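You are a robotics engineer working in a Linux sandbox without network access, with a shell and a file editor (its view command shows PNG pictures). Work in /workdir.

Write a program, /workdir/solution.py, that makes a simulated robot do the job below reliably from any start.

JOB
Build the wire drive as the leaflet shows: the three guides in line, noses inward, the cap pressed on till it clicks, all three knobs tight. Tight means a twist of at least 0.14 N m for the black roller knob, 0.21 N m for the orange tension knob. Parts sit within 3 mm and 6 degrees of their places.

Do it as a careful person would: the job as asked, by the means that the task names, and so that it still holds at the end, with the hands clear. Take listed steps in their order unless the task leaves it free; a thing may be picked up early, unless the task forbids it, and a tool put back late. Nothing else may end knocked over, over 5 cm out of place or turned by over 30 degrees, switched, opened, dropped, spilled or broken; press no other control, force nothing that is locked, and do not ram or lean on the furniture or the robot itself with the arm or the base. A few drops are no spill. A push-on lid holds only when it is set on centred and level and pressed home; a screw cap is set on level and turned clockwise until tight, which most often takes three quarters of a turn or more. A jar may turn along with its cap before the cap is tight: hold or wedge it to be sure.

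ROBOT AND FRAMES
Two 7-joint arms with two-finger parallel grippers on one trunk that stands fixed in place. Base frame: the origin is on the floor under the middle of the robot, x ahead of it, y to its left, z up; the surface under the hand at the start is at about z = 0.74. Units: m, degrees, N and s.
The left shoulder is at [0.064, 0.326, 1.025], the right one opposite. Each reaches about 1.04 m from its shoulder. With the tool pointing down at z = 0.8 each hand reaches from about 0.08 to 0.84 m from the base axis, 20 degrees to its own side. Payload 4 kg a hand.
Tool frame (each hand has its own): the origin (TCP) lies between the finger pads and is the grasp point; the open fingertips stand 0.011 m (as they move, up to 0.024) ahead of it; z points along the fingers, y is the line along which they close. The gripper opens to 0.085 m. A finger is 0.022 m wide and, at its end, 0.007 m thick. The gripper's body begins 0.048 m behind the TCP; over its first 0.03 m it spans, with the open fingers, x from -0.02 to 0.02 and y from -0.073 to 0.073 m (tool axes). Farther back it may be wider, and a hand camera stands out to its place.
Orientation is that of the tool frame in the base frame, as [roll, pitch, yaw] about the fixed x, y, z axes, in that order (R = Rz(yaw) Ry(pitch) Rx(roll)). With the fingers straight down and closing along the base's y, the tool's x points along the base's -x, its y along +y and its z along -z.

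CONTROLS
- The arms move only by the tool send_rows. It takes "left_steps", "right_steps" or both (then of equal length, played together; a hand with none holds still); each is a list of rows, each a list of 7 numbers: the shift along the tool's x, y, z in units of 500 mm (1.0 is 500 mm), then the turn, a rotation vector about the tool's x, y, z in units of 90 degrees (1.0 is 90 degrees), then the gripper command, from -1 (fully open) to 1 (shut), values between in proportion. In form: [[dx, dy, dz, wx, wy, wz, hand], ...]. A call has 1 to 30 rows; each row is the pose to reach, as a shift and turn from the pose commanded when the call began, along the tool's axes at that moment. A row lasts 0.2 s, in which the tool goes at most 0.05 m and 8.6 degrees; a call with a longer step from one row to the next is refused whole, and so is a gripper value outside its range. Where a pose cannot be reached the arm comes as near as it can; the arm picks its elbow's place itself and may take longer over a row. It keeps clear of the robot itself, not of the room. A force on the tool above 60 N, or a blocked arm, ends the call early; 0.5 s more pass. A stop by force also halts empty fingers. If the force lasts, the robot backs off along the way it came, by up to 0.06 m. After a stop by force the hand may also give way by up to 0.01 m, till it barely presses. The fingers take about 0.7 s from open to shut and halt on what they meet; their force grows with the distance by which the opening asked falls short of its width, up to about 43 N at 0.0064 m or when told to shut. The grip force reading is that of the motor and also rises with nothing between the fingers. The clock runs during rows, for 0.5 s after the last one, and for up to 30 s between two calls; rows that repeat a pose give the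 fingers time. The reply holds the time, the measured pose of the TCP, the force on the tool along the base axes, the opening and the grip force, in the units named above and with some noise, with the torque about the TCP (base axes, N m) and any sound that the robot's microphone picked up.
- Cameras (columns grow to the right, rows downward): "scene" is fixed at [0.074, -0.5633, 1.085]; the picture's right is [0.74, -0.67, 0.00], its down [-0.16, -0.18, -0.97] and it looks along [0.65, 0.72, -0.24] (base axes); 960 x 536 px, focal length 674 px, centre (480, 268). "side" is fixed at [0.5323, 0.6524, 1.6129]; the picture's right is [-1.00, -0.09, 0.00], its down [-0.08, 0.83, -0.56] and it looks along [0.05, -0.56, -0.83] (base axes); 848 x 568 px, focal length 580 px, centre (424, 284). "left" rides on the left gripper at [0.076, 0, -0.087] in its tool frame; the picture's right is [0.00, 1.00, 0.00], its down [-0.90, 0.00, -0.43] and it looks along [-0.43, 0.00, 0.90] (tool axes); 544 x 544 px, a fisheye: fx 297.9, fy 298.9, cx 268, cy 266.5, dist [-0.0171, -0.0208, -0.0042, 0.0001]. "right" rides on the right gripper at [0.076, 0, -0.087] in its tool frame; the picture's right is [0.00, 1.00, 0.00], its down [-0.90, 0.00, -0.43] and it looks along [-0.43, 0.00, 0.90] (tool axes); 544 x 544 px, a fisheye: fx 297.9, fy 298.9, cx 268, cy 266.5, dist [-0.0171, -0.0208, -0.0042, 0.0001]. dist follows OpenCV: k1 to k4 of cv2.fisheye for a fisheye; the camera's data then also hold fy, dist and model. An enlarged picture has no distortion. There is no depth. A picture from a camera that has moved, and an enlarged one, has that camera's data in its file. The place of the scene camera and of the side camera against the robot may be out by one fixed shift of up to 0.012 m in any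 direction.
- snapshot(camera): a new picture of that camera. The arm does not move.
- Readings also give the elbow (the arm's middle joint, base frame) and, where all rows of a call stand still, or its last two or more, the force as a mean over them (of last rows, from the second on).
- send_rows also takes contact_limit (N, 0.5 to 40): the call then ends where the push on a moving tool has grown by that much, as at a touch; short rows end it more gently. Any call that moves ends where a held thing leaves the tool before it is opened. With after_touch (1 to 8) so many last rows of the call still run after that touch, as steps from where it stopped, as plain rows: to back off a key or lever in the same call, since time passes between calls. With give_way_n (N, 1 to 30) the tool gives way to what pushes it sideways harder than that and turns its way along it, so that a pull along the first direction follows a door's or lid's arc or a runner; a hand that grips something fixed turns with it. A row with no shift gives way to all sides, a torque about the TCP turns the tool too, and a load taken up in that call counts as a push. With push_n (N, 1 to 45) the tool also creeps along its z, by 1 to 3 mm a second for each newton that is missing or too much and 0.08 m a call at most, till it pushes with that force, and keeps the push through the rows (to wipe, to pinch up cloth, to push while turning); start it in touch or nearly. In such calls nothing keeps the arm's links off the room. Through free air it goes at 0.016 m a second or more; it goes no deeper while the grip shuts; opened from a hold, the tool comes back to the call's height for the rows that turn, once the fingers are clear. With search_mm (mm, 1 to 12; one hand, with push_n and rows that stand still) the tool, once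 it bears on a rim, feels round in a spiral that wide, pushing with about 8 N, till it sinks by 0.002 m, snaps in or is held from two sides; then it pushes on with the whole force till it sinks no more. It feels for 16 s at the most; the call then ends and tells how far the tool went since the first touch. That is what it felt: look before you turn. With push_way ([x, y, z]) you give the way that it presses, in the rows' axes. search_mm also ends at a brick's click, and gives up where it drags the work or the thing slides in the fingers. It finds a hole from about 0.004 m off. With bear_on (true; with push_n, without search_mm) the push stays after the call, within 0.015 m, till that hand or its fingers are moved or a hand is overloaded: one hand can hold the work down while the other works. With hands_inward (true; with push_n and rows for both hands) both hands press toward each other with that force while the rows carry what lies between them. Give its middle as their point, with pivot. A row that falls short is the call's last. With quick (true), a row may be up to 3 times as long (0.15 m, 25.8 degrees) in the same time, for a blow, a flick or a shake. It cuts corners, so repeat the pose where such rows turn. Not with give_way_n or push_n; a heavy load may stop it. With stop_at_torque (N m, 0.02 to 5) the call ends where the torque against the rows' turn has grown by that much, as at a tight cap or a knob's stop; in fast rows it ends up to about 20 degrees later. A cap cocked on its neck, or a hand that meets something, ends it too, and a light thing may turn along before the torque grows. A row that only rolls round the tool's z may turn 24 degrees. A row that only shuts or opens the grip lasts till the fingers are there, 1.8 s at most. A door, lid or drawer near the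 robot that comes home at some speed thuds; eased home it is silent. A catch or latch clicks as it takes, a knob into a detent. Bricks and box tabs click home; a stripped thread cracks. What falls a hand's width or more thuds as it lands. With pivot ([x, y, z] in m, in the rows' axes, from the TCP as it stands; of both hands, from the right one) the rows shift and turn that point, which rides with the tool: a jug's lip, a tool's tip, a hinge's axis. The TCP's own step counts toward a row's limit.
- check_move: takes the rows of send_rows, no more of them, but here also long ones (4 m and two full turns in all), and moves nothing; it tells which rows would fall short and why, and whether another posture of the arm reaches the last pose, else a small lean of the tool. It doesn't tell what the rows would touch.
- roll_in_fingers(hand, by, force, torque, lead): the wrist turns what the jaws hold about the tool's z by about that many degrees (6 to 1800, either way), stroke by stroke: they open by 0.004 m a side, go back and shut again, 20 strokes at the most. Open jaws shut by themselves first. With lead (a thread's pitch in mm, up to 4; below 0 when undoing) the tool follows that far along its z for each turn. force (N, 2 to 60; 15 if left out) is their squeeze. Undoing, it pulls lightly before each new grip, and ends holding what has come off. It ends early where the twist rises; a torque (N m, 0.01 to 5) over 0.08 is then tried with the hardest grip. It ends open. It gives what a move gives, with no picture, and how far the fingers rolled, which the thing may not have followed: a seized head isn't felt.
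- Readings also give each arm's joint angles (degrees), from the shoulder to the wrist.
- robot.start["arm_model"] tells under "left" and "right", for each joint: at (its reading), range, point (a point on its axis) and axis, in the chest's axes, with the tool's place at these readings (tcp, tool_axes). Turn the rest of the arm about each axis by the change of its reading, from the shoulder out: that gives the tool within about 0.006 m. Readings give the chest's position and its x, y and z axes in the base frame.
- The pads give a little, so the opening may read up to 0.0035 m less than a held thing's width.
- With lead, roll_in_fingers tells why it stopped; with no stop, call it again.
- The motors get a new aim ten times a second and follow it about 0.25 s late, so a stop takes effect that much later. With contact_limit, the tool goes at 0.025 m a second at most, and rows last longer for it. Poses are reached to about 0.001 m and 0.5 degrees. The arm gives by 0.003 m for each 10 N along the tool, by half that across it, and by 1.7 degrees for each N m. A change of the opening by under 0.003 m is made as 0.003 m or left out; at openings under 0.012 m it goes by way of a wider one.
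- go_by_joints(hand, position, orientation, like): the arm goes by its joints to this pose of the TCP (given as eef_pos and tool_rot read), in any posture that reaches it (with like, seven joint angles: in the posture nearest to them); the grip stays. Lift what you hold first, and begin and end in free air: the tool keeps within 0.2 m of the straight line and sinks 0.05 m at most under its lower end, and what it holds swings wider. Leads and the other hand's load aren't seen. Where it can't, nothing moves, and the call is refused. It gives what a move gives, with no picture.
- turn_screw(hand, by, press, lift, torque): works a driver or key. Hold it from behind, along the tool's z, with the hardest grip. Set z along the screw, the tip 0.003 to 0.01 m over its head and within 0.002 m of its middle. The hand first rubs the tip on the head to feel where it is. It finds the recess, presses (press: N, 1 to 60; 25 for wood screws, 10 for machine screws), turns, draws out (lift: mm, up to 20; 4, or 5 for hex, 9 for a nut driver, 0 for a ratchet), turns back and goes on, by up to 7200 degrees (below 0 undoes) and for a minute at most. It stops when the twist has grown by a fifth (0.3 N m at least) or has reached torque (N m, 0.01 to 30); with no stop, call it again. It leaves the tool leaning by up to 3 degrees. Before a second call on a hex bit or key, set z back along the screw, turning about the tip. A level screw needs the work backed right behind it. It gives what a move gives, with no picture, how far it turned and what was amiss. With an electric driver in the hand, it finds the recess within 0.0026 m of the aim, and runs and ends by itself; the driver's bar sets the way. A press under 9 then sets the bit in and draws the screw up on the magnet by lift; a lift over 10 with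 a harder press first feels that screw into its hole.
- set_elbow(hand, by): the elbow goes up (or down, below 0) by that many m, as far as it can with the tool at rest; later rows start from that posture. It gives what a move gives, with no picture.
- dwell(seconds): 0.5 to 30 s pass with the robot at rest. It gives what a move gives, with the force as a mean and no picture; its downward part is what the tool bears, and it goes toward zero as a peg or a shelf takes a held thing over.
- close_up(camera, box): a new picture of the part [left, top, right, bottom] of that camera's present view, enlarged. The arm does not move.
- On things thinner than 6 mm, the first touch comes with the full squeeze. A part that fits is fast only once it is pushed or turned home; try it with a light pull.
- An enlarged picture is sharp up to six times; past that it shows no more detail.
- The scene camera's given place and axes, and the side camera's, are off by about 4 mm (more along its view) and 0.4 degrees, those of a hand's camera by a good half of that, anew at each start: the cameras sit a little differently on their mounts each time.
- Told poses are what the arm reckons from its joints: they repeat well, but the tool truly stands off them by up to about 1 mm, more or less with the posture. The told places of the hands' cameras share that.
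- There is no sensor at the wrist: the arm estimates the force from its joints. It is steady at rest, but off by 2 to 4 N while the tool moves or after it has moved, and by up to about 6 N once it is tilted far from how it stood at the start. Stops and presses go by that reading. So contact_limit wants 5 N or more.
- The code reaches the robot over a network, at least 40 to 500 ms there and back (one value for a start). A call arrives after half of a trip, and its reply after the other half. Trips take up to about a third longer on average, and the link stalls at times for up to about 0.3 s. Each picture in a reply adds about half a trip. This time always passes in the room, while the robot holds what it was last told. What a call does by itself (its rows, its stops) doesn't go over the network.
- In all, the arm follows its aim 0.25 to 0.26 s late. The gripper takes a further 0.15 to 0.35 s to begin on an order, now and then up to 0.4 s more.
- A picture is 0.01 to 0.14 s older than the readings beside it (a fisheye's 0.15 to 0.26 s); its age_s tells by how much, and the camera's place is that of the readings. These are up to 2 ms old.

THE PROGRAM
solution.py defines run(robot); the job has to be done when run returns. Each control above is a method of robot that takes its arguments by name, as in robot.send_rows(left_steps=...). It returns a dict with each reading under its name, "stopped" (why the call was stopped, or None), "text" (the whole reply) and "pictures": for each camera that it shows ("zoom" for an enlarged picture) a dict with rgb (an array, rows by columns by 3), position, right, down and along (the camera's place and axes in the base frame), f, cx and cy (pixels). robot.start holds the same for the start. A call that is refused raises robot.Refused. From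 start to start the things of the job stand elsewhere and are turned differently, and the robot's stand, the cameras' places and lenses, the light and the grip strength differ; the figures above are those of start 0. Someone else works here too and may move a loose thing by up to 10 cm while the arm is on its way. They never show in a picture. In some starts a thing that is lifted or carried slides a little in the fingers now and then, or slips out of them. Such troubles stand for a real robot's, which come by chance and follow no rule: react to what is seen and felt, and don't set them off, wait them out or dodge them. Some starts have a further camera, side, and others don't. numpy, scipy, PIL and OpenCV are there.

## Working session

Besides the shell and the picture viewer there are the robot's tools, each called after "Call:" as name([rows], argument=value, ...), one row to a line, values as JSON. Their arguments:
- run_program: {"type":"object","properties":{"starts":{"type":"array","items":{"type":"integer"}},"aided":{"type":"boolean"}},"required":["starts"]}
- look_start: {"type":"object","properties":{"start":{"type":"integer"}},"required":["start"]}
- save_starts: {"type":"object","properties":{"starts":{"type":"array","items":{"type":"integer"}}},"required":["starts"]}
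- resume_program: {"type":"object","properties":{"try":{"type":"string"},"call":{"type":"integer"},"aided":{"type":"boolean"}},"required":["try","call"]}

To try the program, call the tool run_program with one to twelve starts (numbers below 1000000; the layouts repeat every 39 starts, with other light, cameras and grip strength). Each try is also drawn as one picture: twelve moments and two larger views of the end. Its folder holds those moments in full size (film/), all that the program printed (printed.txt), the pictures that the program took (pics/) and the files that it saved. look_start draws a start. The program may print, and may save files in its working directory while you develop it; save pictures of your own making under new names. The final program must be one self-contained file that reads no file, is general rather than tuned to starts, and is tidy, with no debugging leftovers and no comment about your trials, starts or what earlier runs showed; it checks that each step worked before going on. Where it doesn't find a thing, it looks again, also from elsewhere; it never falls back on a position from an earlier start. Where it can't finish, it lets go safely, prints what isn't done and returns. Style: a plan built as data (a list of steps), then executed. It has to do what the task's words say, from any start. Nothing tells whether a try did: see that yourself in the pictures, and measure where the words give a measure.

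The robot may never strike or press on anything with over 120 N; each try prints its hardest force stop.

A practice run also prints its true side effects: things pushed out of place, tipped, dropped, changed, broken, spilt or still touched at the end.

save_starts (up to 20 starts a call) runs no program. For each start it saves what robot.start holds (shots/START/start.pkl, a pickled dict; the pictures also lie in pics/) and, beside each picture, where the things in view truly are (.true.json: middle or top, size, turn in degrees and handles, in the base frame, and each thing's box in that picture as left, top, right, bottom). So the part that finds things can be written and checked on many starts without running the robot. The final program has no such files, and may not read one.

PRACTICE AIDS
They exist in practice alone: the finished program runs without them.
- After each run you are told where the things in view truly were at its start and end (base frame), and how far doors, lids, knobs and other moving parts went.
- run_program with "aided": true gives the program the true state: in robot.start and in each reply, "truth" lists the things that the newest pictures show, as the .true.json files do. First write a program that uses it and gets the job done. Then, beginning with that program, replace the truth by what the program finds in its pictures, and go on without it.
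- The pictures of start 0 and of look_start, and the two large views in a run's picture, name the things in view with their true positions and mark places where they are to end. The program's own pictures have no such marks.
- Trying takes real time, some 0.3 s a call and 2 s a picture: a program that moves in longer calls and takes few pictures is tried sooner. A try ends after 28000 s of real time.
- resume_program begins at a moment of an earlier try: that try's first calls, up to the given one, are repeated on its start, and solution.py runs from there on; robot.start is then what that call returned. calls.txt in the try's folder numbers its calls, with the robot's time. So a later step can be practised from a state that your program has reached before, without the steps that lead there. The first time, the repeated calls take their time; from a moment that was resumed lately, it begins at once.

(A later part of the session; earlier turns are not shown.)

```bash
cd /workdir; cat src/a_head.py src/b_shape.py src/c_parts.py
```

```text
"""Builds the wire drive of the leaflet with two arms and their hand cameras.

Lengths are in mm and angles in degrees. A pose is a 4 x 4 matrix in the robot's base frame, unless its
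name says otherwise. Things are found by fitting the edges of their models to enlarged pictures.
"""
from collections import namedtuple
from copy import copy, deepcopy
from dataclasses import dataclass, replace
from functools import cached_property, lru_cache
from itertools import product

import cv2
import numpy as np
from scipy.optimize import least_squares
from scipy.spatial.transform import Rotation

# ---------------------------------------------------------------- poses


def shift(x=0.0, y=0.0, z=0.0):
    T = np.eye(4)
    T[:3, 3] = x, y, z
    return T


def turn(x=0.0, y=0.0, z=0.0):
    T = np.eye(4)
    T[:3, :3] = Rotation.from_rotvec([x, y, z], degrees=True).as_matrix()
    return T


def inv(T):
    return np.linalg.inv(T)


def apply(T, points):
    return np.asarray(points, float) @ T[:3, :3].T + T[:3, 3]


def nudged(T, d):
    """T shifted by d[:3] and turned about its own origin by d[3:], both along the base axes."""
    N = turn(*d[3:]) @ T
    N[:3, 3] = T[:3, 3] + d[:3]
    return N


def rotvec(T):
    return Rotation.from_matrix(T[:3, :3]).as_rotvec(degrees=True)


def gap(A, B):
    """The nudge that takes A to B."""
    return np.r_[B[:3, 3] - A[:3, 3], rotvec(B @ inv(A))]


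def norm(v):
    return np.linalg.norm(v, axis=-1)


def unit(v):
    return v / (norm(v)[..., None] + 1e-12)


def wrap(angle, period=360.0):
    return (angle + period / 2) % period - period / 2


def heading(T):
    return np.degrees(np.arctan2(T[1, 0], T[0, 0]))


def lean(T):
    return np.degrees(np.arccos(np.clip(T[2, 2], -1, 1)))


def level(T, z):
    """The pose stood upright at that height."""
    return shift(T[0, 3], T[1, 3], z) @ turn(z=heading(T))


def about(point, angle):
    """The turn about the upright line through the point."""
    return shift(*point) @ turn(z=angle) @ shift(*-np.array(point))


def around(T, radius, low, high):
    """The corners of a box in the frame T."""
    return apply(T, list(product((-radius, radius), (-radius, radius), (low, high))))


# ---------------------------------------------------------------- models


class Shape:
    """A thing's edges (point and tangent) and its solids (upright cylinders and boxes), in its own frame."""

    def __init__(self, spacing=1.2):
        self.spacing = spacing
        self.curves, self.cones, self.cylinders, self.boxes, self.stars, self.ribs = [], [], [], [], [], []

    def _line(self, a, b):
        a, b = np.array(a, float), np.array(b, float)
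        n = max(1, int(norm(b - a) / self.spacing))
        along = (np.arange(n)[:, None] + 1.0) / (n + 1)
        return np.c_[a + (b - a) * along, np.tile(unit(b - a), (n, 1))]

    def _circle(self, r, z, x=0.0, y=0.0, lobes=0, depth=0.0):
        n = max(16, int(2 * np.pi * r / self.spacing))
        n = lobes * max(4, n // lobes) if lobes else n
        a = np.arange(n) * 2 * np.pi / n
        r, dr = r - depth * (1 - np.cos(lobes * a)) / 2, -depth * lobes * np.sin(lobes * a) / 2
        c, s = np.cos(a), np.sin(a)
        return np.c_[x + r * c, y + r * s, np.full(n, z), unit(np.c_[dr * c - r * s, dr * s + r * c, np.zeros(n)])]

    def ring(self, r, z, x=0.0, y=0.0):
        self.curves.append(self._circle(r, z, x, y))
        return self

    def bore(self, r, z1, x=0.0, y=0.0):
        return self.ring(r, 0, x, y).ring(r, z1, x, y)

    def outline(self, corners, z):
        for a, b in zip(corners, corners[1:] + corners[:1]):
            self.curves.append(self._line((*a, z), (*b, z)))
        return self

    def rectangle(self, x0, x1, y0, y1, z):
        return self.outline([(x0, y0), (x1, y0), (x1, y1), (x0, y1)], z)

    def lathe(self, profile, x=0.0, y=0.0):
        """A turned part; the profile lists (radius, height) from the bottom up."""
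        for r, z in profile:
            self.ring(r, z, x, y)
        for (r0, z0), (r1, z1) in zip(profile, profile[1:]):
            if z1 > z0:
                self.cylinders.append((x, y, min(r0, r1), z0, z1))
            if z1 > z0 + 2:
                self.cones.append(((x, y, z0), (x, y, z1), r0, r1))
        return self

    def star(self, r, z0, z1, lobes, depth):
        """A gear or a lobed grip."""
        self.curves.append(self._circle(r, z1, lobes=lobes, depth=depth))
        self.cylinders.append((0, 0, r - depth / 2, z0, z1))
        self.stars.append((self.curves[-1], r - depth / 2, z0, z1))
        for x, y in (r * turn(z=360 * k / lobes)[:2, 0] for k in range(lobes)):
            self.ribs.append(self._line((x, y, z0 + 1), (x, y, z1 - 1))[::2])
        return self

    def smoothed(self):
        """A copy with the teeth or lobes evened out."""
        plain = deepcopy(self)
        while plain.stars:
            curve, r, z0, z1 = plain.stars.pop()
            plain.curves = [other for other in plain.curves if other is not curve]
            plain.lathe([(r, z0), (r, z1)])
        return plain

    def block(self, x0, x1, y0, y1, z0, z1):
        self.rectangle(x0, x1, y0, y1, z0).rectangle(x0, x1, y0, y1, z1)
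        self.curves += [self._line((x, y, z0), (x, y, z1)) for x, y in product((x0, x1), (y0, y1))]
        return self.solid(x0, x1, y0, y1, z0, z1)

    def solid(self, *bounds):
        self.boxes.append(bounds)
        return self

    def rod(self, profile, z):
        """A round bar along x at height z; the profile lists (radius, x)."""
        for (r0, x0), (r1, x1) in zip(profile, profile[1:]):
            self.cones.append(((x0, 0, z), (x1, 0, z), r0, r1))
            r = 0.7 * min(r0, r1)
            self.solid(min(x0, x1), max(x0, x1), -r, r, z - r, z + r)
        end = self._circle(profile[-1][0], 0)
        self.curves.append(end[:, [2, 0, 1, 5, 3, 4]] + [profile[-1][1], 0, z, 0, 0, 0])
        return self

    @property
    def points(self):
        return np.vstack(self.curves)[:, :3]

    @property
    def middle(self):
        return self.points.mean(0)

    def edges(self, eye):
        found, cones = list(self.curves), list(self.cones)
        found += [rib for rib in self.ribs if unit(rib[0, :2]) @ unit(eye)[:2] > 0.72]
        for curve, r, z0, z1 in self.stars if unit(eye)[2] < 0.5 else []:
            found.append(curve + (0, 0, z0 - z1, 0, 0, 0))
            cones.append(((0, 0, z0), (0, 0, z1), r, r))
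        for a, b, ra, rb in cones:
            a, b = np.array(a, float), np.array(b, float)
            axis = unit(b - a)
            to_eye = eye - a - axis * ((eye - a) @ axis)
            s = min(ra / (norm(to_eye) + 1e-9), 1.0)
            for side in (-1, 1):
                out = side * np.sqrt(1 - s * s) * np.cross(axis, unit(to_eye)) + s * unit(to_eye)
                found.append(self._line(a + ra * out, b + rb * out))
        return np.vstack(found)

    def hides(self, points, eye, skin=0.15):
        """Which points lie behind this thing's solids, seen from the eye."""
        d = eye - points
        d[abs(d) < 1e-9] = 1e-9
        hidden = np.zeros(len(points), bool)
        for x, y, r, z0, z1 in self.cylinders:
            q = points[:, :2] - (x, y)
            a, b = (d[:, :2] ** 2).sum(1), (q * d[:, :2]).sum(1)
            root = np.sqrt(np.maximum(b * b - a * ((q ** 2).sum(1) - (r - skin) ** 2), 0))
            t0, t1 = np.sort([(z0 + skin - points[:, 2]) / d[:, 2], (z1 - skin - points[:, 2]) / d[:, 2]], axis=0)
            hidden |= np.maximum(np.maximum((-b - root) / a, t0), 0) < np.minimum(np.minimum((root - b) / a, t1), 1)
        for box in self.boxes:
            t0, t1 = np.sort([(np.add(box[0::2], skin) - points) / d, (np.add(box[1::2], -skin) - points) / d], axis=0)
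            hidden |= np.maximum(t0.max(1), 0) < np.minimum(t1.min(1), 1)
        return hidden

    def distance(self, points):
        """How far each point is from the solids (below 0 inside)."""
        best = np.full(len(points), np.inf)
        outs = [np.c_[norm(points[:, :2] - (x, y)) - r, np.maximum(z0 - points[:, 2], points[:, 2] - z1)]
                for x, y, r, z0, z1 in self.cylinders]
        outs += [np.maximum(box[0::2] - points, points - box[1::2]) for box in self.boxes]
        for out in outs:
            best = np.minimum(best, norm(np.maximum(out, 0)) + np.minimum(out.max(1), 0))
        return best


def distances(points, bodies):
    """How far each point is from the nearest of the bodies; a body is a shape and its pose."""
    return np.min([np.full(len(points), np.inf)] + [shape.distance(apply(inv(T), points)) for shape, T in bodies], 0)


# ---------------------------------------------------------------- the kit

TABLE = 740.0
PLATE = 78.0  # the top of the base's plate over the table


def base_shape():
    """The origin is on the plate's top in the middle of the wire's line; x runs with the wire."""
    base = Shape(1.6).rectangle(-94.1, 94.1, -64.1, 68.8, -1.3).rectangle(-70.1, -20.05, -62.2, -50.1, 0)
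    base.solid(-95, 95, -65, 70, -PLATE, -3).solid(-92, 92, -62, 67, -3, 0)
    base.lathe([(3, 0), (3, 12.4), (2, 13.9)]).lathe([(5, 0), (5, 18), (3.8, 19.9)], 0, -36)
    base.lathe([(8, 0), (8, 22.5), (3.9, 22.5), (3.9, 36.8), (3, 38.5)], 0, 52)
    for side in (-1, 1):
        base.ring(5.55, 0.15, side * 80, -52.2).ring(5.55, 0.15, side * 80, 56.9)
        base.lathe([(5, 0), (5, 20.6), (3.8, 22.5), (3, 22.5), (3, 28), (2, 29.5)], side * 30, -20)
        base.lathe([(4, 0), (4, 29.7), (2.8, 31.5)], side * 30, 20)
        x = side * 72
        base.rectangle(x - 10.3, x + 10.3, -12.2, 12.2, 8.4).rectangle(x - 7.4, x + 7.4, -9.45, 9.45, 8.4)
        base.solid(x - 10.3, x + 10.3, -12.2, 12.2, 0, 8.4)
    return base


def end_guide_shape():
    return Shape().block(-6.75, 6.75, -8.8, 8.8, 0.3, 31.9).rod([(4, 7), (4, 17), (1.8, 26)], 16)


def bridge_shape():
    corners = [(-42, -11), (42, -11), (42, 11), (12, 11), (12, 44), (-12, 44), (-12, 11), (-42, 11)]
    bridge = Shape().outline(corners, 0).outline(corners, 8).solid(-42, 42, -11, 11, 0, 8).solid(-12, 12, 0, 44, 0, 8)
    return bridge.bore(4.6, 8, -30, 0).bore(4.6, 8, 30, 0).bore(4.6, 8, 0, 32).block(-16.6, 16.6, -5.2, 5.2, 8, 19.7)


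@dataclass(frozen=True)
class Grip:
    """Where the pads may bear on a part."""
    heading: float  # of the line of closing, in the part's frame
    width: float
    low: float  # the strip on which they bear reaches from this height
    high: float  # to this one
    x: float = 0.0
    y: float = 0.0
    axial: bool = False  # the line of closing is the part's axis instead, and the strip runs outward

    @property
    def frame(self):
        """The frame with y along the line of closing and z along the strip."""
        return shift(z=self.width / 2) @ turn(x=90) if self.axial else shift(self.x, self.y) @ turn(z=self.heading + 90)


def pinch(thickness, inner, outer):
    return Grip(0, thickness, inner, outer, axial=True)


@dataclass(eq=False)
class Kind:
    name: str
    colour: tuple  # the log of red and of blue over green
    radius: float
    height: float
    folds: int  # it looks the same after a turn of 360 / folds degrees (0: after any turn)
    shape: Shape
    grips: list  # the best first
    spare_grips: list  # further ones, for a part that has fallen
    reversible: bool = False  # it is the same upside down

    @cached_property
    def plain(self):
        return self.shape.smoothed()

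    @property
    def centre(self):
        return np.r_[self.shape.middle[:2], self.height / 2]

    @property
    def outline(self):
        """About the most that it covers of a picture, as an area."""
        return 4 * self.radius * max(self.radius, self.height)

    def righted(self, pose):
        """Of the poses in which it looks the same, the more upright."""
        return pose @ shift(z=self.height) @ turn(x=180) if self.reversible and lean(pose) > 90 else pose

    @property
    def likenesses(self):
        folds = self.folds or 36
        return [turn(z=360 * k / folds) for k in range(folds)]


BASE = base_shape()
PINION = Kind(
    "brass pinion", (0.3, -0.9), 14, 10, 28,
    Shape().bore(5.3, 10).star(14.3, 0, 10, 28, 1.8),
    [Grip(0, 27, 2.5, 10)], [Grip(0, 27, 0, 7.5), pinch(10, 6, 14)], reversible=True)
CENTRE_GUIDE = Kind(
    "white centre guide", (0.1, -0.2), 8, 30, 2,
    Shape().ring(3.5, 0).lathe([(7, 0), (7, 29.3)]).rod([(2, 7), (2, 10.4)], 16.3).rod([(2, -7), (2, -10.4)], 16.3),
    [Grip(90, 14, 13, 29), Grip(60, 14, 13, 29), Grip(120, 14, 13, 29), Grip(0, 14, 20.5, 29), Grip(90, 14, 23.5, 29)],
    [Grip(a, 14, *band) for a in range(0, 180, 15) for band in ((0, 12), (20.5, 29))] + [pinch(29.5, -6, 6)])
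CAP = Kind(
    "yellow shaft cap", (0.2, -0.9), 9, 16, 0,
    Shape().ring(5.2, 0).ring(8.9, 11.1).lathe([(8.9, 0.7), (8.9, 14.5)]),
    [Grip(0, 18, 4, 14)], [Grip(0, 18, 0, 10)])
DRIVE_GEAR = Kind(
    "black drive gear", (0.05, -0.05), 20, 22, 40,
    Shape().bore(5.3, 22).lathe([(11, 10), (11, 21), (10, 22)]).star(20.6, 0, 10, 40, 1.6),
    [Grip(0, 22, 12.5, 21)], [Grip(0, 40, 0, 10), pinch(10, 12, 20)])
FEED_ROLLER = Kind(
    "grooved feed roller", (0.1, -0.15), 19, 12, 0,
    Shape().ring(11.3, 11.4).bore(12, 12).lathe([(19, 0.5), (19, 11.4), (18.4, 12)]),
    [Grip(0, 38, 2.5, 11)], [Grip(0, 38, 1, 9.5), pinch(12, 12, 19)], reversible=True)
ROLLER_KNOB = Kind(
    "black roller knob", (0.05, -0.05), 13.5, 23, 8,
    Shape().bore(3.3, 23).ring(7.7, 0).lathe([(13.5, 0), (13.5, 2.2)]).star(13.1, 8, 23, 8, 2.3),
    [Grip(22.5, 25.5, 12, 23)], [Grip(0, 26.5, 8, 18), Grip(22.5, 26.5, 8, 18), Grip(0, 27, 0, 11)])
PRESSURE_ROLLER = Kind(
    "geared pressure roller", (0.1, -0.15), 20, 22, 40,
    Shape().bore(4.3, 21.4).ring(5, 22).lathe([(19, 10), (19, 21.4), (18.4, 22)]).star(20.7, 0, 10, 40, 1.5),
    [Grip(0, 38, 12.5, 21)], [Grip(0, 40, 0, 10), pinch(22, 8, 19)])
INLET_GUIDE = Kind(
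    "blue inlet guide", (-0.4, 0.4), 13, 32, 1, end_guide_shape(),
    [Grip(90, 18, 14, 32), Grip(0, 14, 22.5, 32)], [Grip(90, 18, 0, 18), Grip(0, 14, 0, 9.5), pinch(32, -6, 6)],
    reversible=True)
OUTLET_GUIDE = replace(INLET_GUIDE, name="brass outlet guide", colour=(0.25, -0.85))
BRIDGE = Kind(
    "red pressure bridge", (0.8, -0.2), 44, 20, 1, bridge_shape(),
    [Grip(90, 10.5, 10.5, 19), Grip(0, 36, 10.5, 19)],
    [Grip(0, 24, 0, 8, 0, 28), Grip(0, 24, 0, 8, 0, 37), Grip(90, 22, 0, 8, -30, 0), Grip(90, 22, 0, 8, 30, 0)])
TENSION_KNOB = Kind(
    "orange tension knob", (0.8, -0.6), 14.5, 34, 10,
    Shape().bore(4.3, 34).lathe([(8.5, 0), (8.5, 12)]).star(14.6, 12, 34, 10, 2.3),
    [Grip(18, 28.5, 18, 34)], [Grip(0, 28.5, 12, 26), Grip(18, 28.5, 12, 26), Grip(0, 17, 0, 9)])

NOZZLES = np.array([(side * x, y, z) for side in (-1, 1) for x in (8, 9, 10)
                    for y, z in ((0, 18.3), (1.3, 17.7), (-1.3, 17.7))])  # the centre guide's brass
PITCH = 1.0  # of the knobs' threads


@dataclass(eq=False)
class Place:
    kind: Kind
    seat: np.ndarray  # in the base's frame
    entry: float  # how far over the seat the part meets its post or socket
    rest: float = 0.0  # how far over the seat it stays till it is pressed or screwed home
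    tight: float = 0.0  # the twist (N m) at which a knob is tight
    covers: "Place" = None  # a part that cannot be set right any more once this one is on


ON_MOTOR = Place(PINION, shift(0, -36, 0), 20)
IN_MIDDLE = Place(CENTRE_GUIDE, shift(0, 0, 0), 14)
OVER_PINION = Place(CAP, shift(0, -36, 10), 10, 1.5)
GEARS = [Place(DRIVE_GEAR, shift(x, -20, 0), 29.5) for x in (-30, 30)]
FEEDS = [Place(FEED_ROLLER, shift(x, -20, 10), 19.5) for x in (-30, 30)]
KNOBS = [Place(ROLLER_KNOB, shift(x, -20, 22.5), 7, 6, 0.14) for x in (-30, 30)]
PRESSERS = [Place(PRESSURE_ROLLER, shift(x, 20, 0), 31.5) for x in (-30, 30)]
AT_INLET = Place(INLET_GUIDE, shift(-72, 0, 0), 8.5)
AT_OUTLET = Place(OUTLET_GUIDE, shift(72, 0, 0) @ turn(z=180), 8.5)
OVER_PRESSERS = Place(BRIDGE, shift(0, 20, 22.5), 16, covers=IN_MIDDLE)
OVER_BRIDGE = Place(TENSION_KNOB, shift(0, 52, 30.5), 8, 6, 0.21)

PLAN = [
    ("seat", ON_MOTOR), ("seat", IN_MIDDLE),
    ("seat", OVER_PINION), ("press", OVER_PINION),
    ("seat", GEARS[0]), ("seat", GEARS[1]),
    ("seat", FEEDS[0]), ("seat", FEEDS[1]),
    ("seat", KNOBS[0]), ("screw", KNOBS[0]), ("seat", KNOBS[1]), ("screw", KNOBS[1]),
    ("seat", PRESSERS[0]), ("seat", PRESSERS[1]),
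    ("seat", AT_INLET), ("seat", AT_OUTLET),
    ("seat", OVER_PRESSERS),
    ("seat", OVER_BRIDGE), ("screw", OVER_BRIDGE),
]
PLACES = [place for action, place in PLAN if action == "seat"]
KINDS = list(dict.fromkeys(place.kind for place in PLACES))
```

```bash
cd /workdir; cat src/d_view.py src/d_wstray.py
```

```text
# ---------------------------------------------------------------- pictures


def to_pixels(picture, d):
    """Where points, given in the camera's frame, lie in a fisheye or an enlarged picture."""
    if picture.get("model") != "fisheye":
        return d[..., :2] / np.maximum(d[..., 2:], 1) * picture["f"] + (picture["cx"], picture["cy"])
    angle = np.arctan2(norm(d[..., :2]), d[..., 2])
    bent = angle * (1 + sum(k * angle ** (2 * i + 2) for i, k in enumerate(picture["dist"])))
    return unit(d[..., :2]) * bent[..., None] * (picture["f"], picture["fy"]) + (picture["cx"], picture["cy"])


def doubled(normals):
    return np.c_[normals[:, 0] ** 2 - normals[:, 1] ** 2, 2 * normals[:, 0] * normals[:, 1]]


class View:
    """A hand camera's picture with the poses of the camera (x right, y down, z along the view) and the hand."""

    def __init__(self, picture, tool, mount, opening):
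        self.picture, self.tool, self.camera = picture, tool, tool @ mount
        self.hand = hand_shape(opening), tool
        self.size = np.array(picture["rgb"].shape[1::-1])
        self.log = cv2.GaussianBlur(np.log(picture["rgb"].astype(np.float32) + 8), (0, 0), 1.0)
        self.fields = {}

    @property
    def eye(self):
        return self.camera[:3, 3]

    def project(self, points, camera=None):
        return to_pixels(self.picture, apply(inv(self.camera if camera is None else camera), points))

    def scale(self, point):
        """Pixels to the mm at that point."""
        return self.picture["f"] / max(apply(inv(self.camera), point)[2], 1)

    def sample(self, image, pixels):
        """The image's values at a two-dimensional array of pixels."""
        return cv2.remap(image, np.asarray(pixels, np.float32), None, cv2.INTER_LINEAR)

    def field(self, blur):
        """Edge directions as (cos, sin) of twice their angle, with a length of up to 1 for a clear edge."""
        blur = max(1.0, round(blur * 2) / 2)
        if blur not in self.fields:
            soft = cv2.GaussianBlur(self.log, (0, 0), 0.5 * blur)
            gx, gy = (cv2.Sobel(soft, cv2.CV_32F, *d) / 8 for d in ((1, 0), (0, 1)))
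            xx, yy, xy = (cv2.GaussianBlur((a * b).sum(2), (0, 0), 0.6 * blur)
                          for a, b in ((gx, gx), (gy, gy), (gx, gy)))
            floor = 4 * np.median(xx + yy) + (0.06 / (1.5 + blur)) ** 2
            self.fields[blur] = np.dstack([xx - yy, 2 * xy]) / (xx + yy + floor)[..., None]
        return self.fields[blur]

    def sees(self, points, bodies):
        """Which points lie in the picture, and behind neither the hand nor the bodies."""
        pixels = self.project(points)
        seen = ((pixels > 4) & (pixels < self.size - 5)).all(-1)
        for shape, T in [*bodies, self.hand]:
            seen[seen] = ~shape.hides(apply(inv(T), points[seen]), apply(inv(T), self.eye))
        return seen

    def edges(self, shape, T, others, cut=True):
        """The model's edge points that this picture should show, their pixels, and their normals there."""
        eye = apply(inv(T), self.eye)
        edges = shape.edges(eye)
        edges = edges[~shape.hides(edges[:, :3], eye)]
        edges = edges[self.sees(apply(T, edges[:, :3]), others)] if cut else edges
        pixels = self.project(apply(T, edges[:, :3]))
        along = unit(self.project(apply(T, edges[:, :3] + 0.1 * edges[:, 3:])) - pixels)
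        return edges[:, :3], pixels, along[:, ::-1] * (1, -1)

    def agreement(self, shape, T, others, blur=0.25):
        """How well the picture shows the model's edges, the inner ones too (up to 1), and how many there are."""
        _, pixels, normals = self.edges(shape, T, others)
        if len(pixels) < 24:
            return 0.0, 0
        values = (self.sample(self.field(blur * self.scale(T[:3, 3])), pixels[None])[0] * doubled(normals)).sum(1)
        inner = values[np.argsort(norm(pixels - pixels.mean(0)))[:len(values) // 6]]
        return min(values.mean(), inner.mean() + 0.3), len(values)

    def snap(self, pixels, normals, reach):
        """How far along its normal the picture's edge lies from each pixel, and a weight for it."""
        steps = np.arange(-np.ceil(2 * reach) - 2, np.ceil(2 * reach) + 3) / 2
        line = pixels[:, None] + steps[:, None] * normals[:, None]
        aside = (normals[:, ::-1] * (1.3, -1.3))[:, None]
        profile = sum(self.sample(self.log, line + k * aside) for k in (-1, 0, 1)) / 3
        slope = norm(profile[:, 2:] - profile[:, :-2])
        before, here, after = slope[:, :-2], slope[:, 1:-1], slope[:, 2:]
        steps = steps[2:-2]
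        merit = ((here > before) & (here >= after)) * np.sqrt(here) * np.exp(-0.5 * (steps / (0.6 * reach)) ** 2)
        best = np.arange(len(pixels)), merit.argmax(1)
        fine = (before - after)[best] / np.minimum((before + after - 2 * here)[best], -1e-9) / 4
        weight = np.clip((here[best] - 0.012) / 0.05, 0, 1) * (merit[best] > 0)
        return steps[best[1]] + np.clip(fine, -0.25, 0.25), weight


def match(view, shape, poses, others, spread, step, axes=((1, 0, 0), (0, 1, 0))):
    """Tries the poses, each shifted over a grid along two axes; gives the one that suits the edges best."""
    line = np.arange(-np.ceil(spread / step), np.ceil(spread / step) + 1) * step
    grid = np.array(list(product(line, line))) @ np.array(axes, float)
    best = -1.0, poses[0]
    for T in poses:
        points, pixels, normals = view.edges(shape, T, others)
        if len(points) < 12:
            continue
        every = slice(None, None, 1 + len(points) // 400)
        pixels, normals, middle = pixels[every], normals[every], apply(T, points.mean(0))
        field = view.field(0.7 * step * view.scale(middle))
        moved = np.float32(pixels) + np.float32(view.project(middle + grid) - view.project(middle))[:, None]
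        scores = view.sample(field, moved).reshape(len(grid), -1) @ np.float32(doubled(normals)).ravel() / len(pixels)
        if scores.max() > best[0]:
            best = scores.max(), shift(*grid[scores.argmax()]) @ T
    return best[1]


def adjust(sights, model, start, sigma, reaches):
    """Least squares on edges. A sight is (view, shape, others); model(x, i) gives the poses of camera and
    thing in sight i. The parameters x are held to their start by sigma."""
    x, sigma = np.array(start, float), np.array(sigma, float)
    for reach in reaches:
        rows, errors, weights = [], [], []
        for i, (view, shape, others) in enumerate(sights):
            view.camera, T = model(x, i)
            points, pixels, normals = view.edges(shape, T, others)
            if len(points) == 0:
                continue
            scale = view.scale(apply(T, points.mean(0)))
            offsets, weight = view.snap(pixels, normals, max(1.5, reach * scale))
            trials = [model(x + 0.01 * e, i) for e in np.eye(len(x))]
            rows.append(np.array([((view.project(apply(U, points), C) - pixels) * normals).sum(1)
                                  for C, U in trials]).T / (0.01 * scale))
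            errors.append(offsets / scale)
            weights.append(weight)
        if not rows:
            break
        J, e, w, dx = np.vstack(rows), np.concatenate(errors), np.concatenate(weights), np.zeros(len(x))
        for _ in range(6):
            W = w / (1 + ((e - J @ dx) / (0.4 * reach)) ** 2) / 0.5 ** 2
            dx = np.linalg.solve(J.T @ (J * W[:, None]) + np.diag(sigma ** -2), J.T @ (W * e) + (start - x) / sigma ** 2)
        x = x + dx
    return x


Fit = namedtuple("Fit", "pose score count")

FLAT = (3, 3, 0.01, 0.01, 0.01, 3)  # how free a thing is that rests on a level surface


def refine(view, shape, T, sigma, others, reaches=(1.2, 0.8, 0.5, 0.4), depth=3.0):
    """The pose near T that fits the picture best. Sigma tells how free each of its six parameters is, and
    depth how far the camera's place may be out along the line of sight."""
    view, camera = copy(view), view.camera
    sight = unit(apply(T, shape.middle) - view.eye)

    def model(x, _):
        return shift(*-x[6] * sight) @ camera, nudged(T, x[:6])

    view.camera, T = model(adjust([(view, shape, others)], model, np.zeros(7), (*sigma, depth), reaches), 0)
    return Fit(T, *view.agreement(shape, T, others))


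def locate(view, kind, guess, others, spread, swing):
    """Finds a resting part within the spread and the swing of a guess."""
    step = 0.6 if kind.folds > 20 else 1.2
    swing = min(swing, 180 / kind.folds) if kind.folds else 0
    n = int(np.radians(swing) * kind.radius / step)
    middle = apply(guess, kind.shape.middle)
    poses = [about(middle, k * swing / (n + 0.5)) @ guess for k in range(-n, n + 1)]
    fit = refine(view, kind.shape, match(view, kind.shape, poses, others, spread, step), FLAT, others)
    return with_nozzles(view, fit.pose, others) if kind is CENTRE_GUIDE else fit


def with_nozzles(view, T, others):
    """The centre guide's fit, turned so that its nozzles lie where the picture shows brass."""
    warmth = view.log[..., 0] - view.log[..., 2]
    white = np.median(view.sample(warmth, view.project(around(T, 4, 29, 29))[None]))
    poses, evidence = [T @ turn(z=a) for a in range(-90, 90, 2)], []
    for U in poses:
        points = apply(U, NOZZLES)
        brass = np.clip(view.sample(warmth, view.project(points)[None])[0] - white, 0, 0.6) - 0.2
        evidence.append(brass[view.sees(points, [(CENTRE_GUIDE.shape, U), *others])].sum())
    evidence = sum(np.roll(evidence, k) for k in range(-2, 3)) / 5
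    fit = refine(view, CENTRE_GUIDE.shape, poses[evidence.argmax()], FLAT, others)
    return fit if evidence.max() > 1.5 else Fit(T, 0.0, 0)


def locate_base(view, guess, others, spread, swing):
    if not swing:
        T = match(view, BASE, [guess], others, spread, 0.5)
        return refine(view, BASE, T, (2, 2, 0.01, 0.01, 0.01, 0.3), others, (1.8, 1.2, 0.7, 0.5), 1.0)
    poses = [shift(z=z) @ guess @ turn(z=a) for a in range(-swing, swing + 1) for z in (-4, 0, 4)]
    T = match(view, BASE, poses, others, spread, 1.0)
    return refine(view, BASE, T, (3, 3, 3, 0.4, 0.4, 3), others, (1.8, 1.2, 0.7, 0.5), 0.01)


# ---------------------------------------------------------------- finding a fallen part

Sighting = namedtuple("Sighting", "score pose")
TILE = 27.0  # half the side of the cubes that are searched
OVER_PLATE = list(product((-72, -24, 24, 72), (-46, 2, 50), (30,)))


def ranked(sightings):
    return sorted(sightings, key=lambda sighting: -sighting.score)


def lattice(low, high, step):
    return np.array(list(product(*(np.arange(a, b + 0.1, step) for a, b in zip(low, high)))))


def attitudes(kind, tilt):
    """The ways in which a part can lie at that tilt, with its centre at the origin."""
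    n = max(1, round(24 * np.sin(np.radians(tilt))))
    return [turn(z=360 * k / n) @ turn(y=tilt) @ turn(z=spin) @ shift(*-kind.centre)
            for k, spin in product(range(n), range(0, 360, 15) if kind.folds == 1 else (0,))]


def coloured(views, kind, points):
    """Which points have the part's colour in all views but one."""
    votes = 0
    for view in views:
        log = view.sample(cv2.GaussianBlur(view.log, (0, 0), 3), view.project(points)[None])[0]
        votes += norm(log[:, [0, 2]] - log[:, [1]] - kind.colour) < 0.45
    return votes >= len(views) - 1


def sweep(views, shape, turns, spots, step):
    """Tries each of the turns at all of the spots, in all views at once; gives the best sighting."""
    middle, maps, found = spots.mean(0), [], []
    for view in views:
        pace = 0.6 * step * view.scale(middle)
        cells = np.round((view.project(spots) - view.project(middle)) / pace) @ (1, 1j)
        cells, index = np.unique(cells * pace, return_inverse=True)
        maps.append((view, view.field(1.2 * pace), np.float32([cells.real, cells.imag]).T[:, None], index))
    for T in turns:
        scores = np.zeros(len(spots))
        for view, field, cells, index in maps:
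            _, pixels, normals = view.edges(shape, shift(*middle) @ T, [], cut=False)
            every = slice(None, None, 1 + len(pixels) // 100)
            values = view.sample(field, np.float32(pixels[every]) + cells).reshape(len(cells), -1)
            scores += (values @ np.float32(doubled(normals[every])).ravel())[index] / len(pixels[every])
        found.append(Sighting(scores.max() / len(views), shift(*spots[scores.argmax()]) @ T))
    return ranked(found)[0]


def narrowed(views, kind, T):
    """A finer sweep round a rough pose."""
    centre = apply(T, kind.centre)
    leans = product((-9, -3, 3, 9), (-9, -3, 3, 9), (-6, 0, 6) if kind.folds == 1 else (0,))
    turns = [shift(*-centre) @ T @ shift(*kind.centre) @ turn(*a) @ shift(*-kind.centre) for a in leans]
    return sweep(views, kind.plain, turns, lattice(centre - 4, centre + 4, 1), 1)


def fitted_to(views, shape, T, others, reaches):
    pivot = shift(*shape.middle)

    def model(x, i):
        return views[i].camera, nudged(T @ pivot, x) @ inv(pivot)

    sights = [(view, shape, others) for view in views]
    return model(adjust(sights, model, np.zeros(6), (3, 3, 3, 8, 8, 8), reaches), 0)[1]


def rated(views, shape, T, others):
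    scores, counts = np.array([view.agreement(shape, T, others, 0.4) for view in views]).T
    return Sighting(scores @ counts / (counts.sum() + 60), T)


def polished(views, kind, T, others):
    """The sighting near T that fits all views best, let down on the table if it is close to that; a pose inside
    other things is worth nothing."""
    T = fitted_to(views, kind.plain, T, others, (1.6, 1.2, 1))
    if kind.folds > 1:
        spins = np.arange(0, 360 / kind.folds, 30 / kind.radius)
        T = ranked(rated(views, kind.shape, T @ turn(z=a), others) for a in spins)[0].pose
    T = fitted_to(views, kind.shape, T, others, (1, 1, 0.7, 0.7, 0.5))
    skin = apply(T, kind.plain.points)
    core, height = 0.8 * skin + 0.2 * apply(T, kind.centre), skin[:, 2].min() - TABLE
    if np.mean(distances(core, others) < 0) > 0.45 or distances(skin, others).min() < -3.3 or height < -5:
        return Sighting(0.0, T)
    return Sighting(rated(views, kind.shape, T, others).score, shift(z=-height) @ T if height < 5 else T)


def find_fallen(views, kind, middle, others, hints):
    """The best sighting of a part that lies in any attitude in the tile with that middle; hints are likely poses."""
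    step = min(max(kind.radius, kind.height / 2) / 6, 4)
    spots = lattice(middle - TILE, middle + TILE, step)
    spots = spots[(distances(spots, [body for body in others if body[0] is not BASE]) > 1) & (spots[:, 2] > TABLE + 3)]
    if len(spots) == 0 or coloured(views, kind, spots).sum() * step ** 3 < 1500:
        return Sighting(0.0, shift(*middle))
    tilts = range(0, (90 if kind.reversible else 180) + 1, 15)
    rough = [sweep(views, kind.plain, attitudes(kind, tilt), spots, step).pose for tilt in tilts]
    found = ranked(polished(views, kind, T, others) for _, T in ranked(narrowed(views, kind, T) for T in rough)[:5])
    hints = [T for T in hints if abs(T[:2, 3] - middle[:2]).max() < TILE]
    hints += [narrowed(views, kind, found[0].pose @ shift(z=z) @ turn(y=180)).pose for z in (9, kind.height)]
    return ranked(found + [polished(views, kind, T, others) for T in hints])[0]
```

```bash
cd /workdir; cat src/e_arm.py src/f_bench.py src/g_plan.py
```

```text
# ---------------------------------------------------------------- the arms

DOWN = np.diag([-1.0, 1.0, -1.0, 1.0])  # fingers down, the camera on the robot's side
OPEN = 85.0
HIGH = 1000.0  # the TCP while the table is looked over


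class Trouble(Exception):
    """Something did not go as it should; the step may be tried again."""


class Hopeless(Exception):
    """The job cannot be finished."""


def fingertip(opening):
    """How far the fingertips stand ahead of the TCP; they swing on links."""
    return np.sqrt(57.5 ** 2 - (opening / 2 - 5.7) ** 2) - 33.3


def hand_shape(opening):
    h, e = opening / 2, fingertip(opening)
    hand = Shape().solid(-17, 17, -45, 45, -100, -48)
    for x, y0, y1, z0, z1 in [(11, h, h + 7.5, e - 38, e), (7.5, h + 7.5, h + 13.6, e - 38, e - 4),
                              (19.5, h + 4, h + 19, e - 58, e - 39), (13.5, h + 19, h + 32, e - 58, e - 40),
                              (19.5, 8, max(68, h + 33), -100, e - 58)]:
        hand.solid(-x, x, y0, y1, z0, z1).solid(-x, x, -y1, -y0, z0, z1)
    return hand


@lru_cache
def hand_points(opening):
    """Points on the hand's outside, with its wrist and camera."""
    bulky = [(-40, 40, -40, 40, -180, -95), (58, 100, -16, 16, -118, -78), (-58, -30, -16, 16, -120, -76),
             (-45, 45, -45, 45, -360, -180)]
    points = []
    for box in hand_shape(opening).boxes + bulky:
        pitch = 3.8 if box[5] > 0 else 9 if box[5] > -50 else 14
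        ticks = [np.linspace(a, b, 2 + int((b - a) / pitch)) for a, b in zip(box[0::2], box[1::2])]
        grid = np.array(list(product(*ticks)))
        on_faces = np.isclose(grid, box[0::2]) | np.isclose(grid, box[1::2])
        points.append(grid[(on_faces.sum(1) > 1) | np.isclose(grid[:, 2], box[5])])
    return np.vstack(points)


def slant(tool):
    return 180 - lean(tool)


def hand_yaw(tool):
    return np.degrees(np.arctan2(-tool[0, 1], tool[1, 1]))


def camera_pose(picture):
    T = shift(*np.multiply(picture["position"], 1000))
    T[:3, :3] = Rotation.from_matrix(np.c_[picture["right"], picture["down"], picture["along"]]).as_matrix()
    return T


class Arm:
    def __init__(self, robot, side, sounds):
        self.robot, self.side, self.sounds, self.reply, self.command = robot, side, sounds, robot.start, -1.0
        model = robot.start["arm_model"][side]
        joints = (np.array(model["point"]) + robot.start["chest position"]) * 1000
        self.shoulder = np.r_[joints[0, :2], joints[1, 2]]
        self.links = norm(joints[3] - joints[1]), norm(joints[5] - joints[3])
        self.hand_length = norm(self.tool[:3, 3] - joints[5])
        self.senses = np.sign(model["axis"][0][2]), -np.sign(np.dot(model["axis"][6], self.tool[:3, 2]))
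        self.lens = robot.start["pictures"][side]
        self.mount = self.told_mount = inv(self.tool) @ camera_pose(self.lens)

    def call(self, control, **arguments):
        """Runs one of the robot's controls; tells why it stopped early, if it did."""
        try:
            self.reply = getattr(self.robot, control)(**arguments)
        except self.robot.Refused as refusal:
            raise Trouble(f"{control} was refused: {refusal}") from refusal
        self.sounds.append(str(self.reply.get("heard", "")))
        return self.reply["stopped"]

    def read(self, name):
        return np.array(self.reply[f"{self.side}_{name}"])

    @property
    def tool(self):
        T = shift(*self.read("eef_pos") * 1000)
        T[:3, :3] = Rotation.from_euler("xyz", self.read("tool_rot"), degrees=True).as_matrix()
        return T

    @property
    def opening(self):
        return float(self.read("gripper_width")) * 1000

    @property
    def down(self):
        """Straight down, in the tool's axes."""
        return (-self.tool[2, :3]).tolist()

    def to_wrist(self, tool):
        return tool[:3, 3] - self.hand_length * tool[:3, 2] - self.shoulder

    def spare_reach(self, tool):
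        return sum(self.links) - norm(self.to_wrist(tool))

    def azimuth(self, tool):
        d = self.to_wrist(tool)
        return np.degrees(np.arctan2(d[1], d[0]))

    def posture(self, tool):
        """The joint angles for that pose with the elbow up. The last is 0 with the camera away from the shoulder."""
        d, (a, b) = self.to_wrist(tool), self.links
        elbow = np.arccos(np.clip((d @ d - a * a - b * b) / (2 * a * b), -1, 1))
        rise = np.arctan2(norm(d[:2]), d[2]) - np.arctan2(b * np.sin(elbow), a + b * np.cos(elbow))
        M = turn(y=-np.degrees(rise + elbow)) @ turn(z=-self.azimuth(tool)) @ tool
        wrist = np.arctan2(M[1, 2], M[0, 2]), np.arccos(np.clip(M[2, 2], -1, 1)), np.arctan2(M[2, 1], M[2, 0])
        return np.r_[self.azimuth(tool), np.degrees([rise, 0, elbow, *wrist])]

    def wrist_roll(self, tool):
        return self.posture(tool)[6]

    @property
    def roll(self):
        """The wrist's roll now, which may be past half a turn."""
        joint = self.senses[1] * self.read("joint angles")[6]
        return joint + wrap(self.wrist_roll(self.tool) - joint)

    def swung(self, tool):
        """How far the hand is turned from that pose about the upright, the way that the wrist has gone."""
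        rolled = self.roll - self.wrist_roll(tool)
        return rolled + wrap(hand_yaw(self.tool) - hand_yaw(tool) - rolled)

    def upright(self, point, roll):
        """The pose at that point with the fingers down and the wrist at that roll."""
        return shift(*point) @ turn(z=self.azimuth(shift(*point) @ DOWN) + roll - 180) @ DOWN

    def drawn_in(self, tool, spare=8.0):
        """The pose, if need be shifted level toward the shoulder till it is in reach."""
        d = self.to_wrist(tool)
        radius = np.sqrt((sum(self.links) - spare) ** 2 - d[2] ** 2)
        return shift(*d[:2] * min(0.0, radius / norm(d[:2]) - 1)) @ tool

    def follow(self, poses, **options):
        """Runs through the poses, one to a row; tells why it stopped early, if it did."""
        for first in range(0, len(poses), 30):
            here, rows = inv(self.tool), []
            if first:
                here = inv(poses[first - 1])
            for T in poses[first:first + 30]:
                step = here @ T
                rows.append([*map(float, step[:3, 3] / 500), *map(float, rotvec(step) / 90), self.command])
            if self.call("send_rows", **{f"{self.side}_steps": rows}, **options):
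                return self.reply["stopped"]
        return None

    def line(self, goal, pace=20.0, start=None):
        start = self.tool if start is None else start
        d = gap(start, goal)
        n = int(max(norm(d[:3]) / pace, norm(d[3:]) / 5)) + 1
        return [nudged(start, d * k / n) for k in range(1, n + 1)]

    def move(self, goal, pace=20.0, **options):
        return self.follow(self.line(goal, pace), **options)

    def glide(self, poses):
        """Follows a way on which nothing should stop the hand."""
        if self.follow(poses):
            raise Trouble(f"the {self.side} hand was {self.reply['stopped']}")

    def rise(self, by):
        if by > 0:
            self.glide(self.line(self.drawn_in(shift(z=by) @ self.tool, 3), 10))

    def settle(self, goal, within=0.25):
        """Moves to a near pose in free air, and corrects what the joints' play leaves."""
        for _ in range(4):
            self.glide(self.line(goal))
            error = gap(self.tool, goal)
            if norm(error[:2]) < within and abs(error[2]) < 0.7 and norm(error[3:]) < 0.4:
                return
        if norm(error[:3]) > 2 or norm(error[3:]) > 1.5:
            raise Trouble(f"the {self.side} hand does not get to its pose")

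    def travel(self, goal, height):
        """Up till the TCP is at that height, across with the wrist rolling the way that it can, and down."""
        if self.command < 1:
            self.straighten()
        start = self.tool
        height = max(height, goal[2, 3])
        a, b = (self.drawn_in(shift(z=max(0.0, height - T[2, 3])) @ T) for T in (start, goal))
        swing = self.wrist_roll(b) + self.azimuth(b) - self.roll - self.azimuth(a)
        rest = gap(a, nudged(b, [0, 0, 0, 0, 0, -swing]))
        n = int(max(norm(rest[:3]) / 35, (abs(swing) + norm(rest[3:])) / 7)) + 2
        shares = np.arange(1, n + 1) / n
        across = [nudged(nudged(a, rest * s), [0, 0, 0, 0, 0, swing * s]) for s in shares]
        for poses in ([self.line(a, 25)] if a[2, 3] > start[2, 3] + 1 else []) + [across]:
            for first in range(0, len(poses), 22):
                lead = self.line(poses[first], 45)[:-1]
                self.glide(lead + [self.drawn_in(T, 4) for T in poses[first:first + 22]])
        if norm(gap(self.tool, b)[:3]) > 15:
            raise Trouble(f"the {self.side} hand fell short on its way")
        self.settle(goal, 1.5)

    def straighten(self):
        """Takes the posture with the elbow up, in which no joint but the last is near its end."""
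        q = self.read("joint angles")
        if q[1] > -10 and abs(q[2]) < 45 and abs(q[4]) < 70:
            return
        self.rise(HIGH - self.tool[2, 3])
        tool = self.drawn_in(self.upright(self.tool[:3, 3], np.clip(self.roll, -120, 120)), 15)
        like = self.posture(tool) * (self.senses[0], 1, 1, 1, 1, 1, self.senses[1])
        if tool[2, 3] > HIGH - 20:
            self.call("go_by_joints", hand=self.side, position=(tool[:3, 3] / 1000).tolist(), like=like.tolist(),
                      orientation=Rotation.from_matrix(tool[:3, :3]).as_euler("xyz", degrees=True).tolist())

    def fingers(self, opening, wait=True):
        """Opens to that width, now or with the next move; 0 grips with the full force."""
        self.command = float(np.clip(1 - 2 * opening / OPEN, -1, 1))
        if wait:
            self.follow([self.tool] * 3)

    def view(self, picture):
        tool = camera_pose(picture) @ inv(self.told_mount)
        tool[:3, 3] = self.tool[:3, 3]
        return View(picture, tool, self.mount, max(self.opening, 0))

    def snapshot(self):
        return self.view(self.robot.snapshot(camera=self.side)["pictures"][self.side])

    def look(self, points):
        """An enlarged picture that takes in the points."""
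        pixels = to_pixels(self.lens, apply(inv(self.tool @ self.mount), points))
        size = self.lens["rgb"].shape[0]
        half = np.clip(np.ptp(pixels, axis=0).max() / 2, size / 12, 0.33 * size)
        middle = (pixels.min(0) + pixels.max(0)) / 2 - size / 2
        middle *= min(1.0, (0.58 * size - 1.25 * half) / (norm(middle) + 1e-9))
        middle = np.clip(middle + size / 2, half + 2, size - half - 2)
        box = [int(v) for v in (*(middle - half), *(middle + half))]
        return self.view(self.robot.close_up(camera=self.side, box=box)["pictures"]["zoom"])


# ---------------------------------------------------------------- the bench from above

CELL = 2.0
GRID = np.stack(np.meshgrid(np.arange(150, 1150, CELL), np.arange(-700, 900, CELL), indexing="ij"), -1)
LABEL = shift(-45, -56)  # the middle of the base's yellow label, which is 50 long

Blob = namedtuple("Blob", "point area colour")


def disc(diameter):
    n = int(diameter / CELL) | 1
    return cv2.getStructuringElement(cv2.MORPH_ELLIPSE, (n, n))


def patches(mask):
    count, labels = cv2.connectedComponents(np.uint8(mask))
    return (labels == i for i in range(1, count))


class Overview:
    """A fisheye picture laid out on the grid: which cells it shows, and how far they differ from the bare table."""

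    def __init__(self, view):
        self.view, self.level = view, TABLE + 10
        self.colour, self.seen = self.laid_out(self.level)
        red = self.colour[..., 0]
        usual = np.median(self.colour[self.seen & (red <= np.percentile(red[self.seen], 40))], axis=0)
        self.contrast = norm(self.colour - usual) - 0.03
        for _ in range(2):
            bare = np.float32(self.bare)
            sums = cv2.GaussianBlur(self.colour * bare[..., None], (0, 0), 12) + 0.02 * usual
            self.contrast = norm(self.colour - sums / (cv2.GaussianBlur(bare, (0, 0), 12)[..., None] + 0.02))

    @property
    def bare(self):
        return self.seen & (self.contrast < 0.1)

    def laid_out(self, z):
        view, points = self.view, np.dstack([GRID, np.full(GRID.shape[:2], z)])
        seen = norm(GRID - view.eye[:2]) < view.eye[2] - z
        seen[seen] = unit(points[seen] - view.eye) @ view.camera[:3, 2] > 0.68
        seen[seen] = ~view.hand[0].hides(apply(inv(view.tool), points[seen]), apply(inv(view.tool), view.eye), -2)
        pixels = np.zeros(GRID.shape)
        pixels[seen] = view.project(points[seen])
        log = np.log(view.sample(cv2.GaussianBlur(np.float32(view.picture["rgb"]), (0, 0), 0.9), pixels) + 2)
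        return log[..., [0, 2]] - log[..., [1]], seen

    def base_guesses(self):
        """The poses in which the base may stand, going by what looks like its label."""
        colour, seen = self.laid_out(TABLE + PLATE)
        yellow = np.uint8(seen & (colour[..., 1] < -0.65) & (colour[..., 0] < 0.5))
        for patch in patches(cv2.morphologyEx(yellow, cv2.MORPH_CLOSE, disc(6))):
            middle, sides, angle = cv2.minAreaRect(np.float32(GRID[patch]))
            if 40 < max(sides) < 58 and 5 < min(sides) < 20:
                for way in (0, 180):
                    yield shift(*middle, TABLE + PLATE) @ turn(z=angle + way + 90 * np.argmax(sides)) @ inv(LABEL)

    def blobs(self, known):
        """The small things that stand out from the table beside the known bodies, the clearest first."""
        seen, eye = self.seen.copy(), self.view.eye
        rays = np.dstack([GRID, np.full(GRID.shape[:2], self.level)]) - eye
        on_table = eye + rays * (eye[2] - TABLE) / (eye[2] - self.level)
        for shape, T in known:
            seen[seen] = ~shape.hides(apply(inv(T), on_table[seen]), apply(inv(T), eye), -5)
        for least in (0.17, 0.1):
            marked = np.uint8(~seen | (self.contrast > least))
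            small = marked & ~cv2.morphologyEx(marked, cv2.MORPH_OPEN, disc(70)) & seen
            for patch in patches(cv2.morphologyEx(small, cv2.MORPH_OPEN, disc(6))):
                if patch.sum() * CELL ** 2 > 120:
                    yield Blob(np.r_[GRID[patch].mean(0), self.level], patch.sum() * CELL ** 2,
                               np.median(self.colour[patch], axis=0))

    def empty_at(self, point, radius):
        return self.bare[norm(GRID - point[:2]) < radius].mean() > 0.93


class Bench:
    """Where the table has been seen bare; all else may be in the hands' way."""

    def __init__(self):
        self.bare = np.zeros(GRID.shape[:2], bool)
        self.vacant = self.bare.copy()
        self.room = np.zeros(GRID.shape[:2], np.float32)

    def note(self, overview, base):
        self.bare |= overview.bare
        self.vacant |= overview.bare
        free = self.bare if base is None else self.bare | (norm(GRID - base[:2, 3]) < 150)
        taken = cv2.morphologyEx(np.uint8(~free), cv2.MORPH_OPEN, disc(50))
        inside, outside = (cv2.distanceTransform(mask, cv2.DIST_L2, 5) for mask in (taken, 1 - taken))
        self.room = (outside - inside) * CELL

    def claim(self, spot):
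        """Keeps a spot from being chosen again till it is seen bare anew."""
        self.vacant &= norm(GRID - spot[:2, 3]) > 70

    def distance(self, points):
        """About how far the points are from the clutter, which is taken to narrow with height."""
        i, j = np.clip((points[:, :2] - GRID[0, 0]) / CELL, 0, np.array(self.room.shape) - 1).astype(int).T
        return self.room[i, j] + 0.25 * (points[:, 2] - TABLE)


# ---------------------------------------------------------------- choosing how to hold a part

Hold = namedtuple("Hold", "grip tilt tool")  # tool: the tool's pose in the part's frame
Stance = namedtuple("Stance", "cost tool")
Route = namedtuple("Route", "cost arm hold take put", defaults=(None,) * 4)
TILTS = (0, -5, 5, -10, 10, -15, 15, -20, 20, -30, 30)


def holds(kind):
    for tilt, grip in product(TILTS, kind.grips):
        dip = abs(np.sin(np.radians(tilt)))
        aside = np.sign(tilt) * min(4.0, 12 * dip)
        for flip in (0, 180) if kind.folds == 1 else (0,):
            yield Hold(grip, tilt, grip.frame @ shift(z=grip.low + (10 - abs(aside)) * dip) @ turn(z=flip)
                       @ DOWN @ turn(y=tilt) @ shift(x=aside, z=-fingertip(grip.width)))


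@lru_cache
def wide_holds(kind):
    """Holds from all round for a part that has fallen, each with what speaks against it; the firmest first."""
    found, flips = [], (0, 180) if kind.folds == 1 else (0,)
    for grip, flip, tilt, depth, aside in product(kind.grips + kind.spare_grips, flips, range(-180, 180, 15),
                                                  (8, 4, 1), (0, -6, 6, -9, 9)):
        tip, strip = fingertip(grip.width), np.arange(grip.low, grip.high + 0.1)
        tool = shift(z=strip.mean()) @ turn(z=flip) @ DOWN @ turn(y=tilt) @ shift(x=aside, z=depth - tip)
        x, _, z = apply(inv(tool), strip[:, None] * (0, 0, 1)).T
        bearing, tool = np.sum((abs(x) < 9.5) & (z < tip - 1.5)), grip.frame @ tool
        if bearing >= 4 and kind.shape.distance(apply(tool, hand_points(grip.width + 4))).min() > 1:
            found.append((max(0, 8 - bearing) + (8 - depth) / 8 + (aside / 7) ** 2, Hold(grip, tilt, tool)))
    return sorted(found, key=lambda f: f[0])


def rests(kind, grip):
    """The steady ways to put a held part down, each with how far that is from standing."""
    for angle, cost in ((0, 0), (90, 20), (-90, 20), (180, 0 if kind.reversible else 40)):
        T = turn(z=grip.heading) @ turn(x=angle) @ turn(z=-grip.heading) @ shift(*-kind.centre)
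        height = -apply(T, kind.shape.points)[:, 2].min()
        if height < 22:
            yield cost, shift(z=height) @ T


def best_stance(arm, tools, opening, moves, obstacles, bench, roomy, roll=0):
    """Of the tool poses the one that is best in reach, also after each of the moves, clear of the obstacles
    by about roomy, and near that roll of the wrist."""
    points, best = hand_points(opening), Stance(np.inf, None)
    near = [(shape, T) for shape, T in obstacles if norm(T[:2, 3] - tools[0][:2, 3]) < 260 or shape is BASE]
    for tool in (tool for tool in tools if slant(tool) < 63):
        spare = min(arm.spare_reach(move @ tool) for move in [np.eye(4), *moves])
        *_, elbow, twist, bend, wrist = arm.posture(tool)
        cost = (max(0, 25 - spare) / 10 + max(0, abs(wrist) - 140) / 8 + abs(wrist - roll) / 200
                + max(0, slant(tool) - 30) ** 2 / 300 + max(0, abs(twist) - 40) / 20 + max(0, 35 - bend, bend - 90) / 10)
        if spare > 5 and abs(wrist) < 165 and elbow < 138 and abs(twist) < 75 and 12 < bend < 104 and cost < best.cost:
            hand = apply(tool, points)
            room = distances(hand, near).min() if hand[:, 2].min() > TABLE + 2 else 0
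            cost += 8 * max(0, 1 - room / roomy) ** 2 if room > 0.1 * roomy else np.inf
            cost += np.clip(10 - bench.distance(hand).min(), 0, 60) / 8
            best = min(best, Stance(cost, tool), key=lambda stance: stance.cost)
    return best
```

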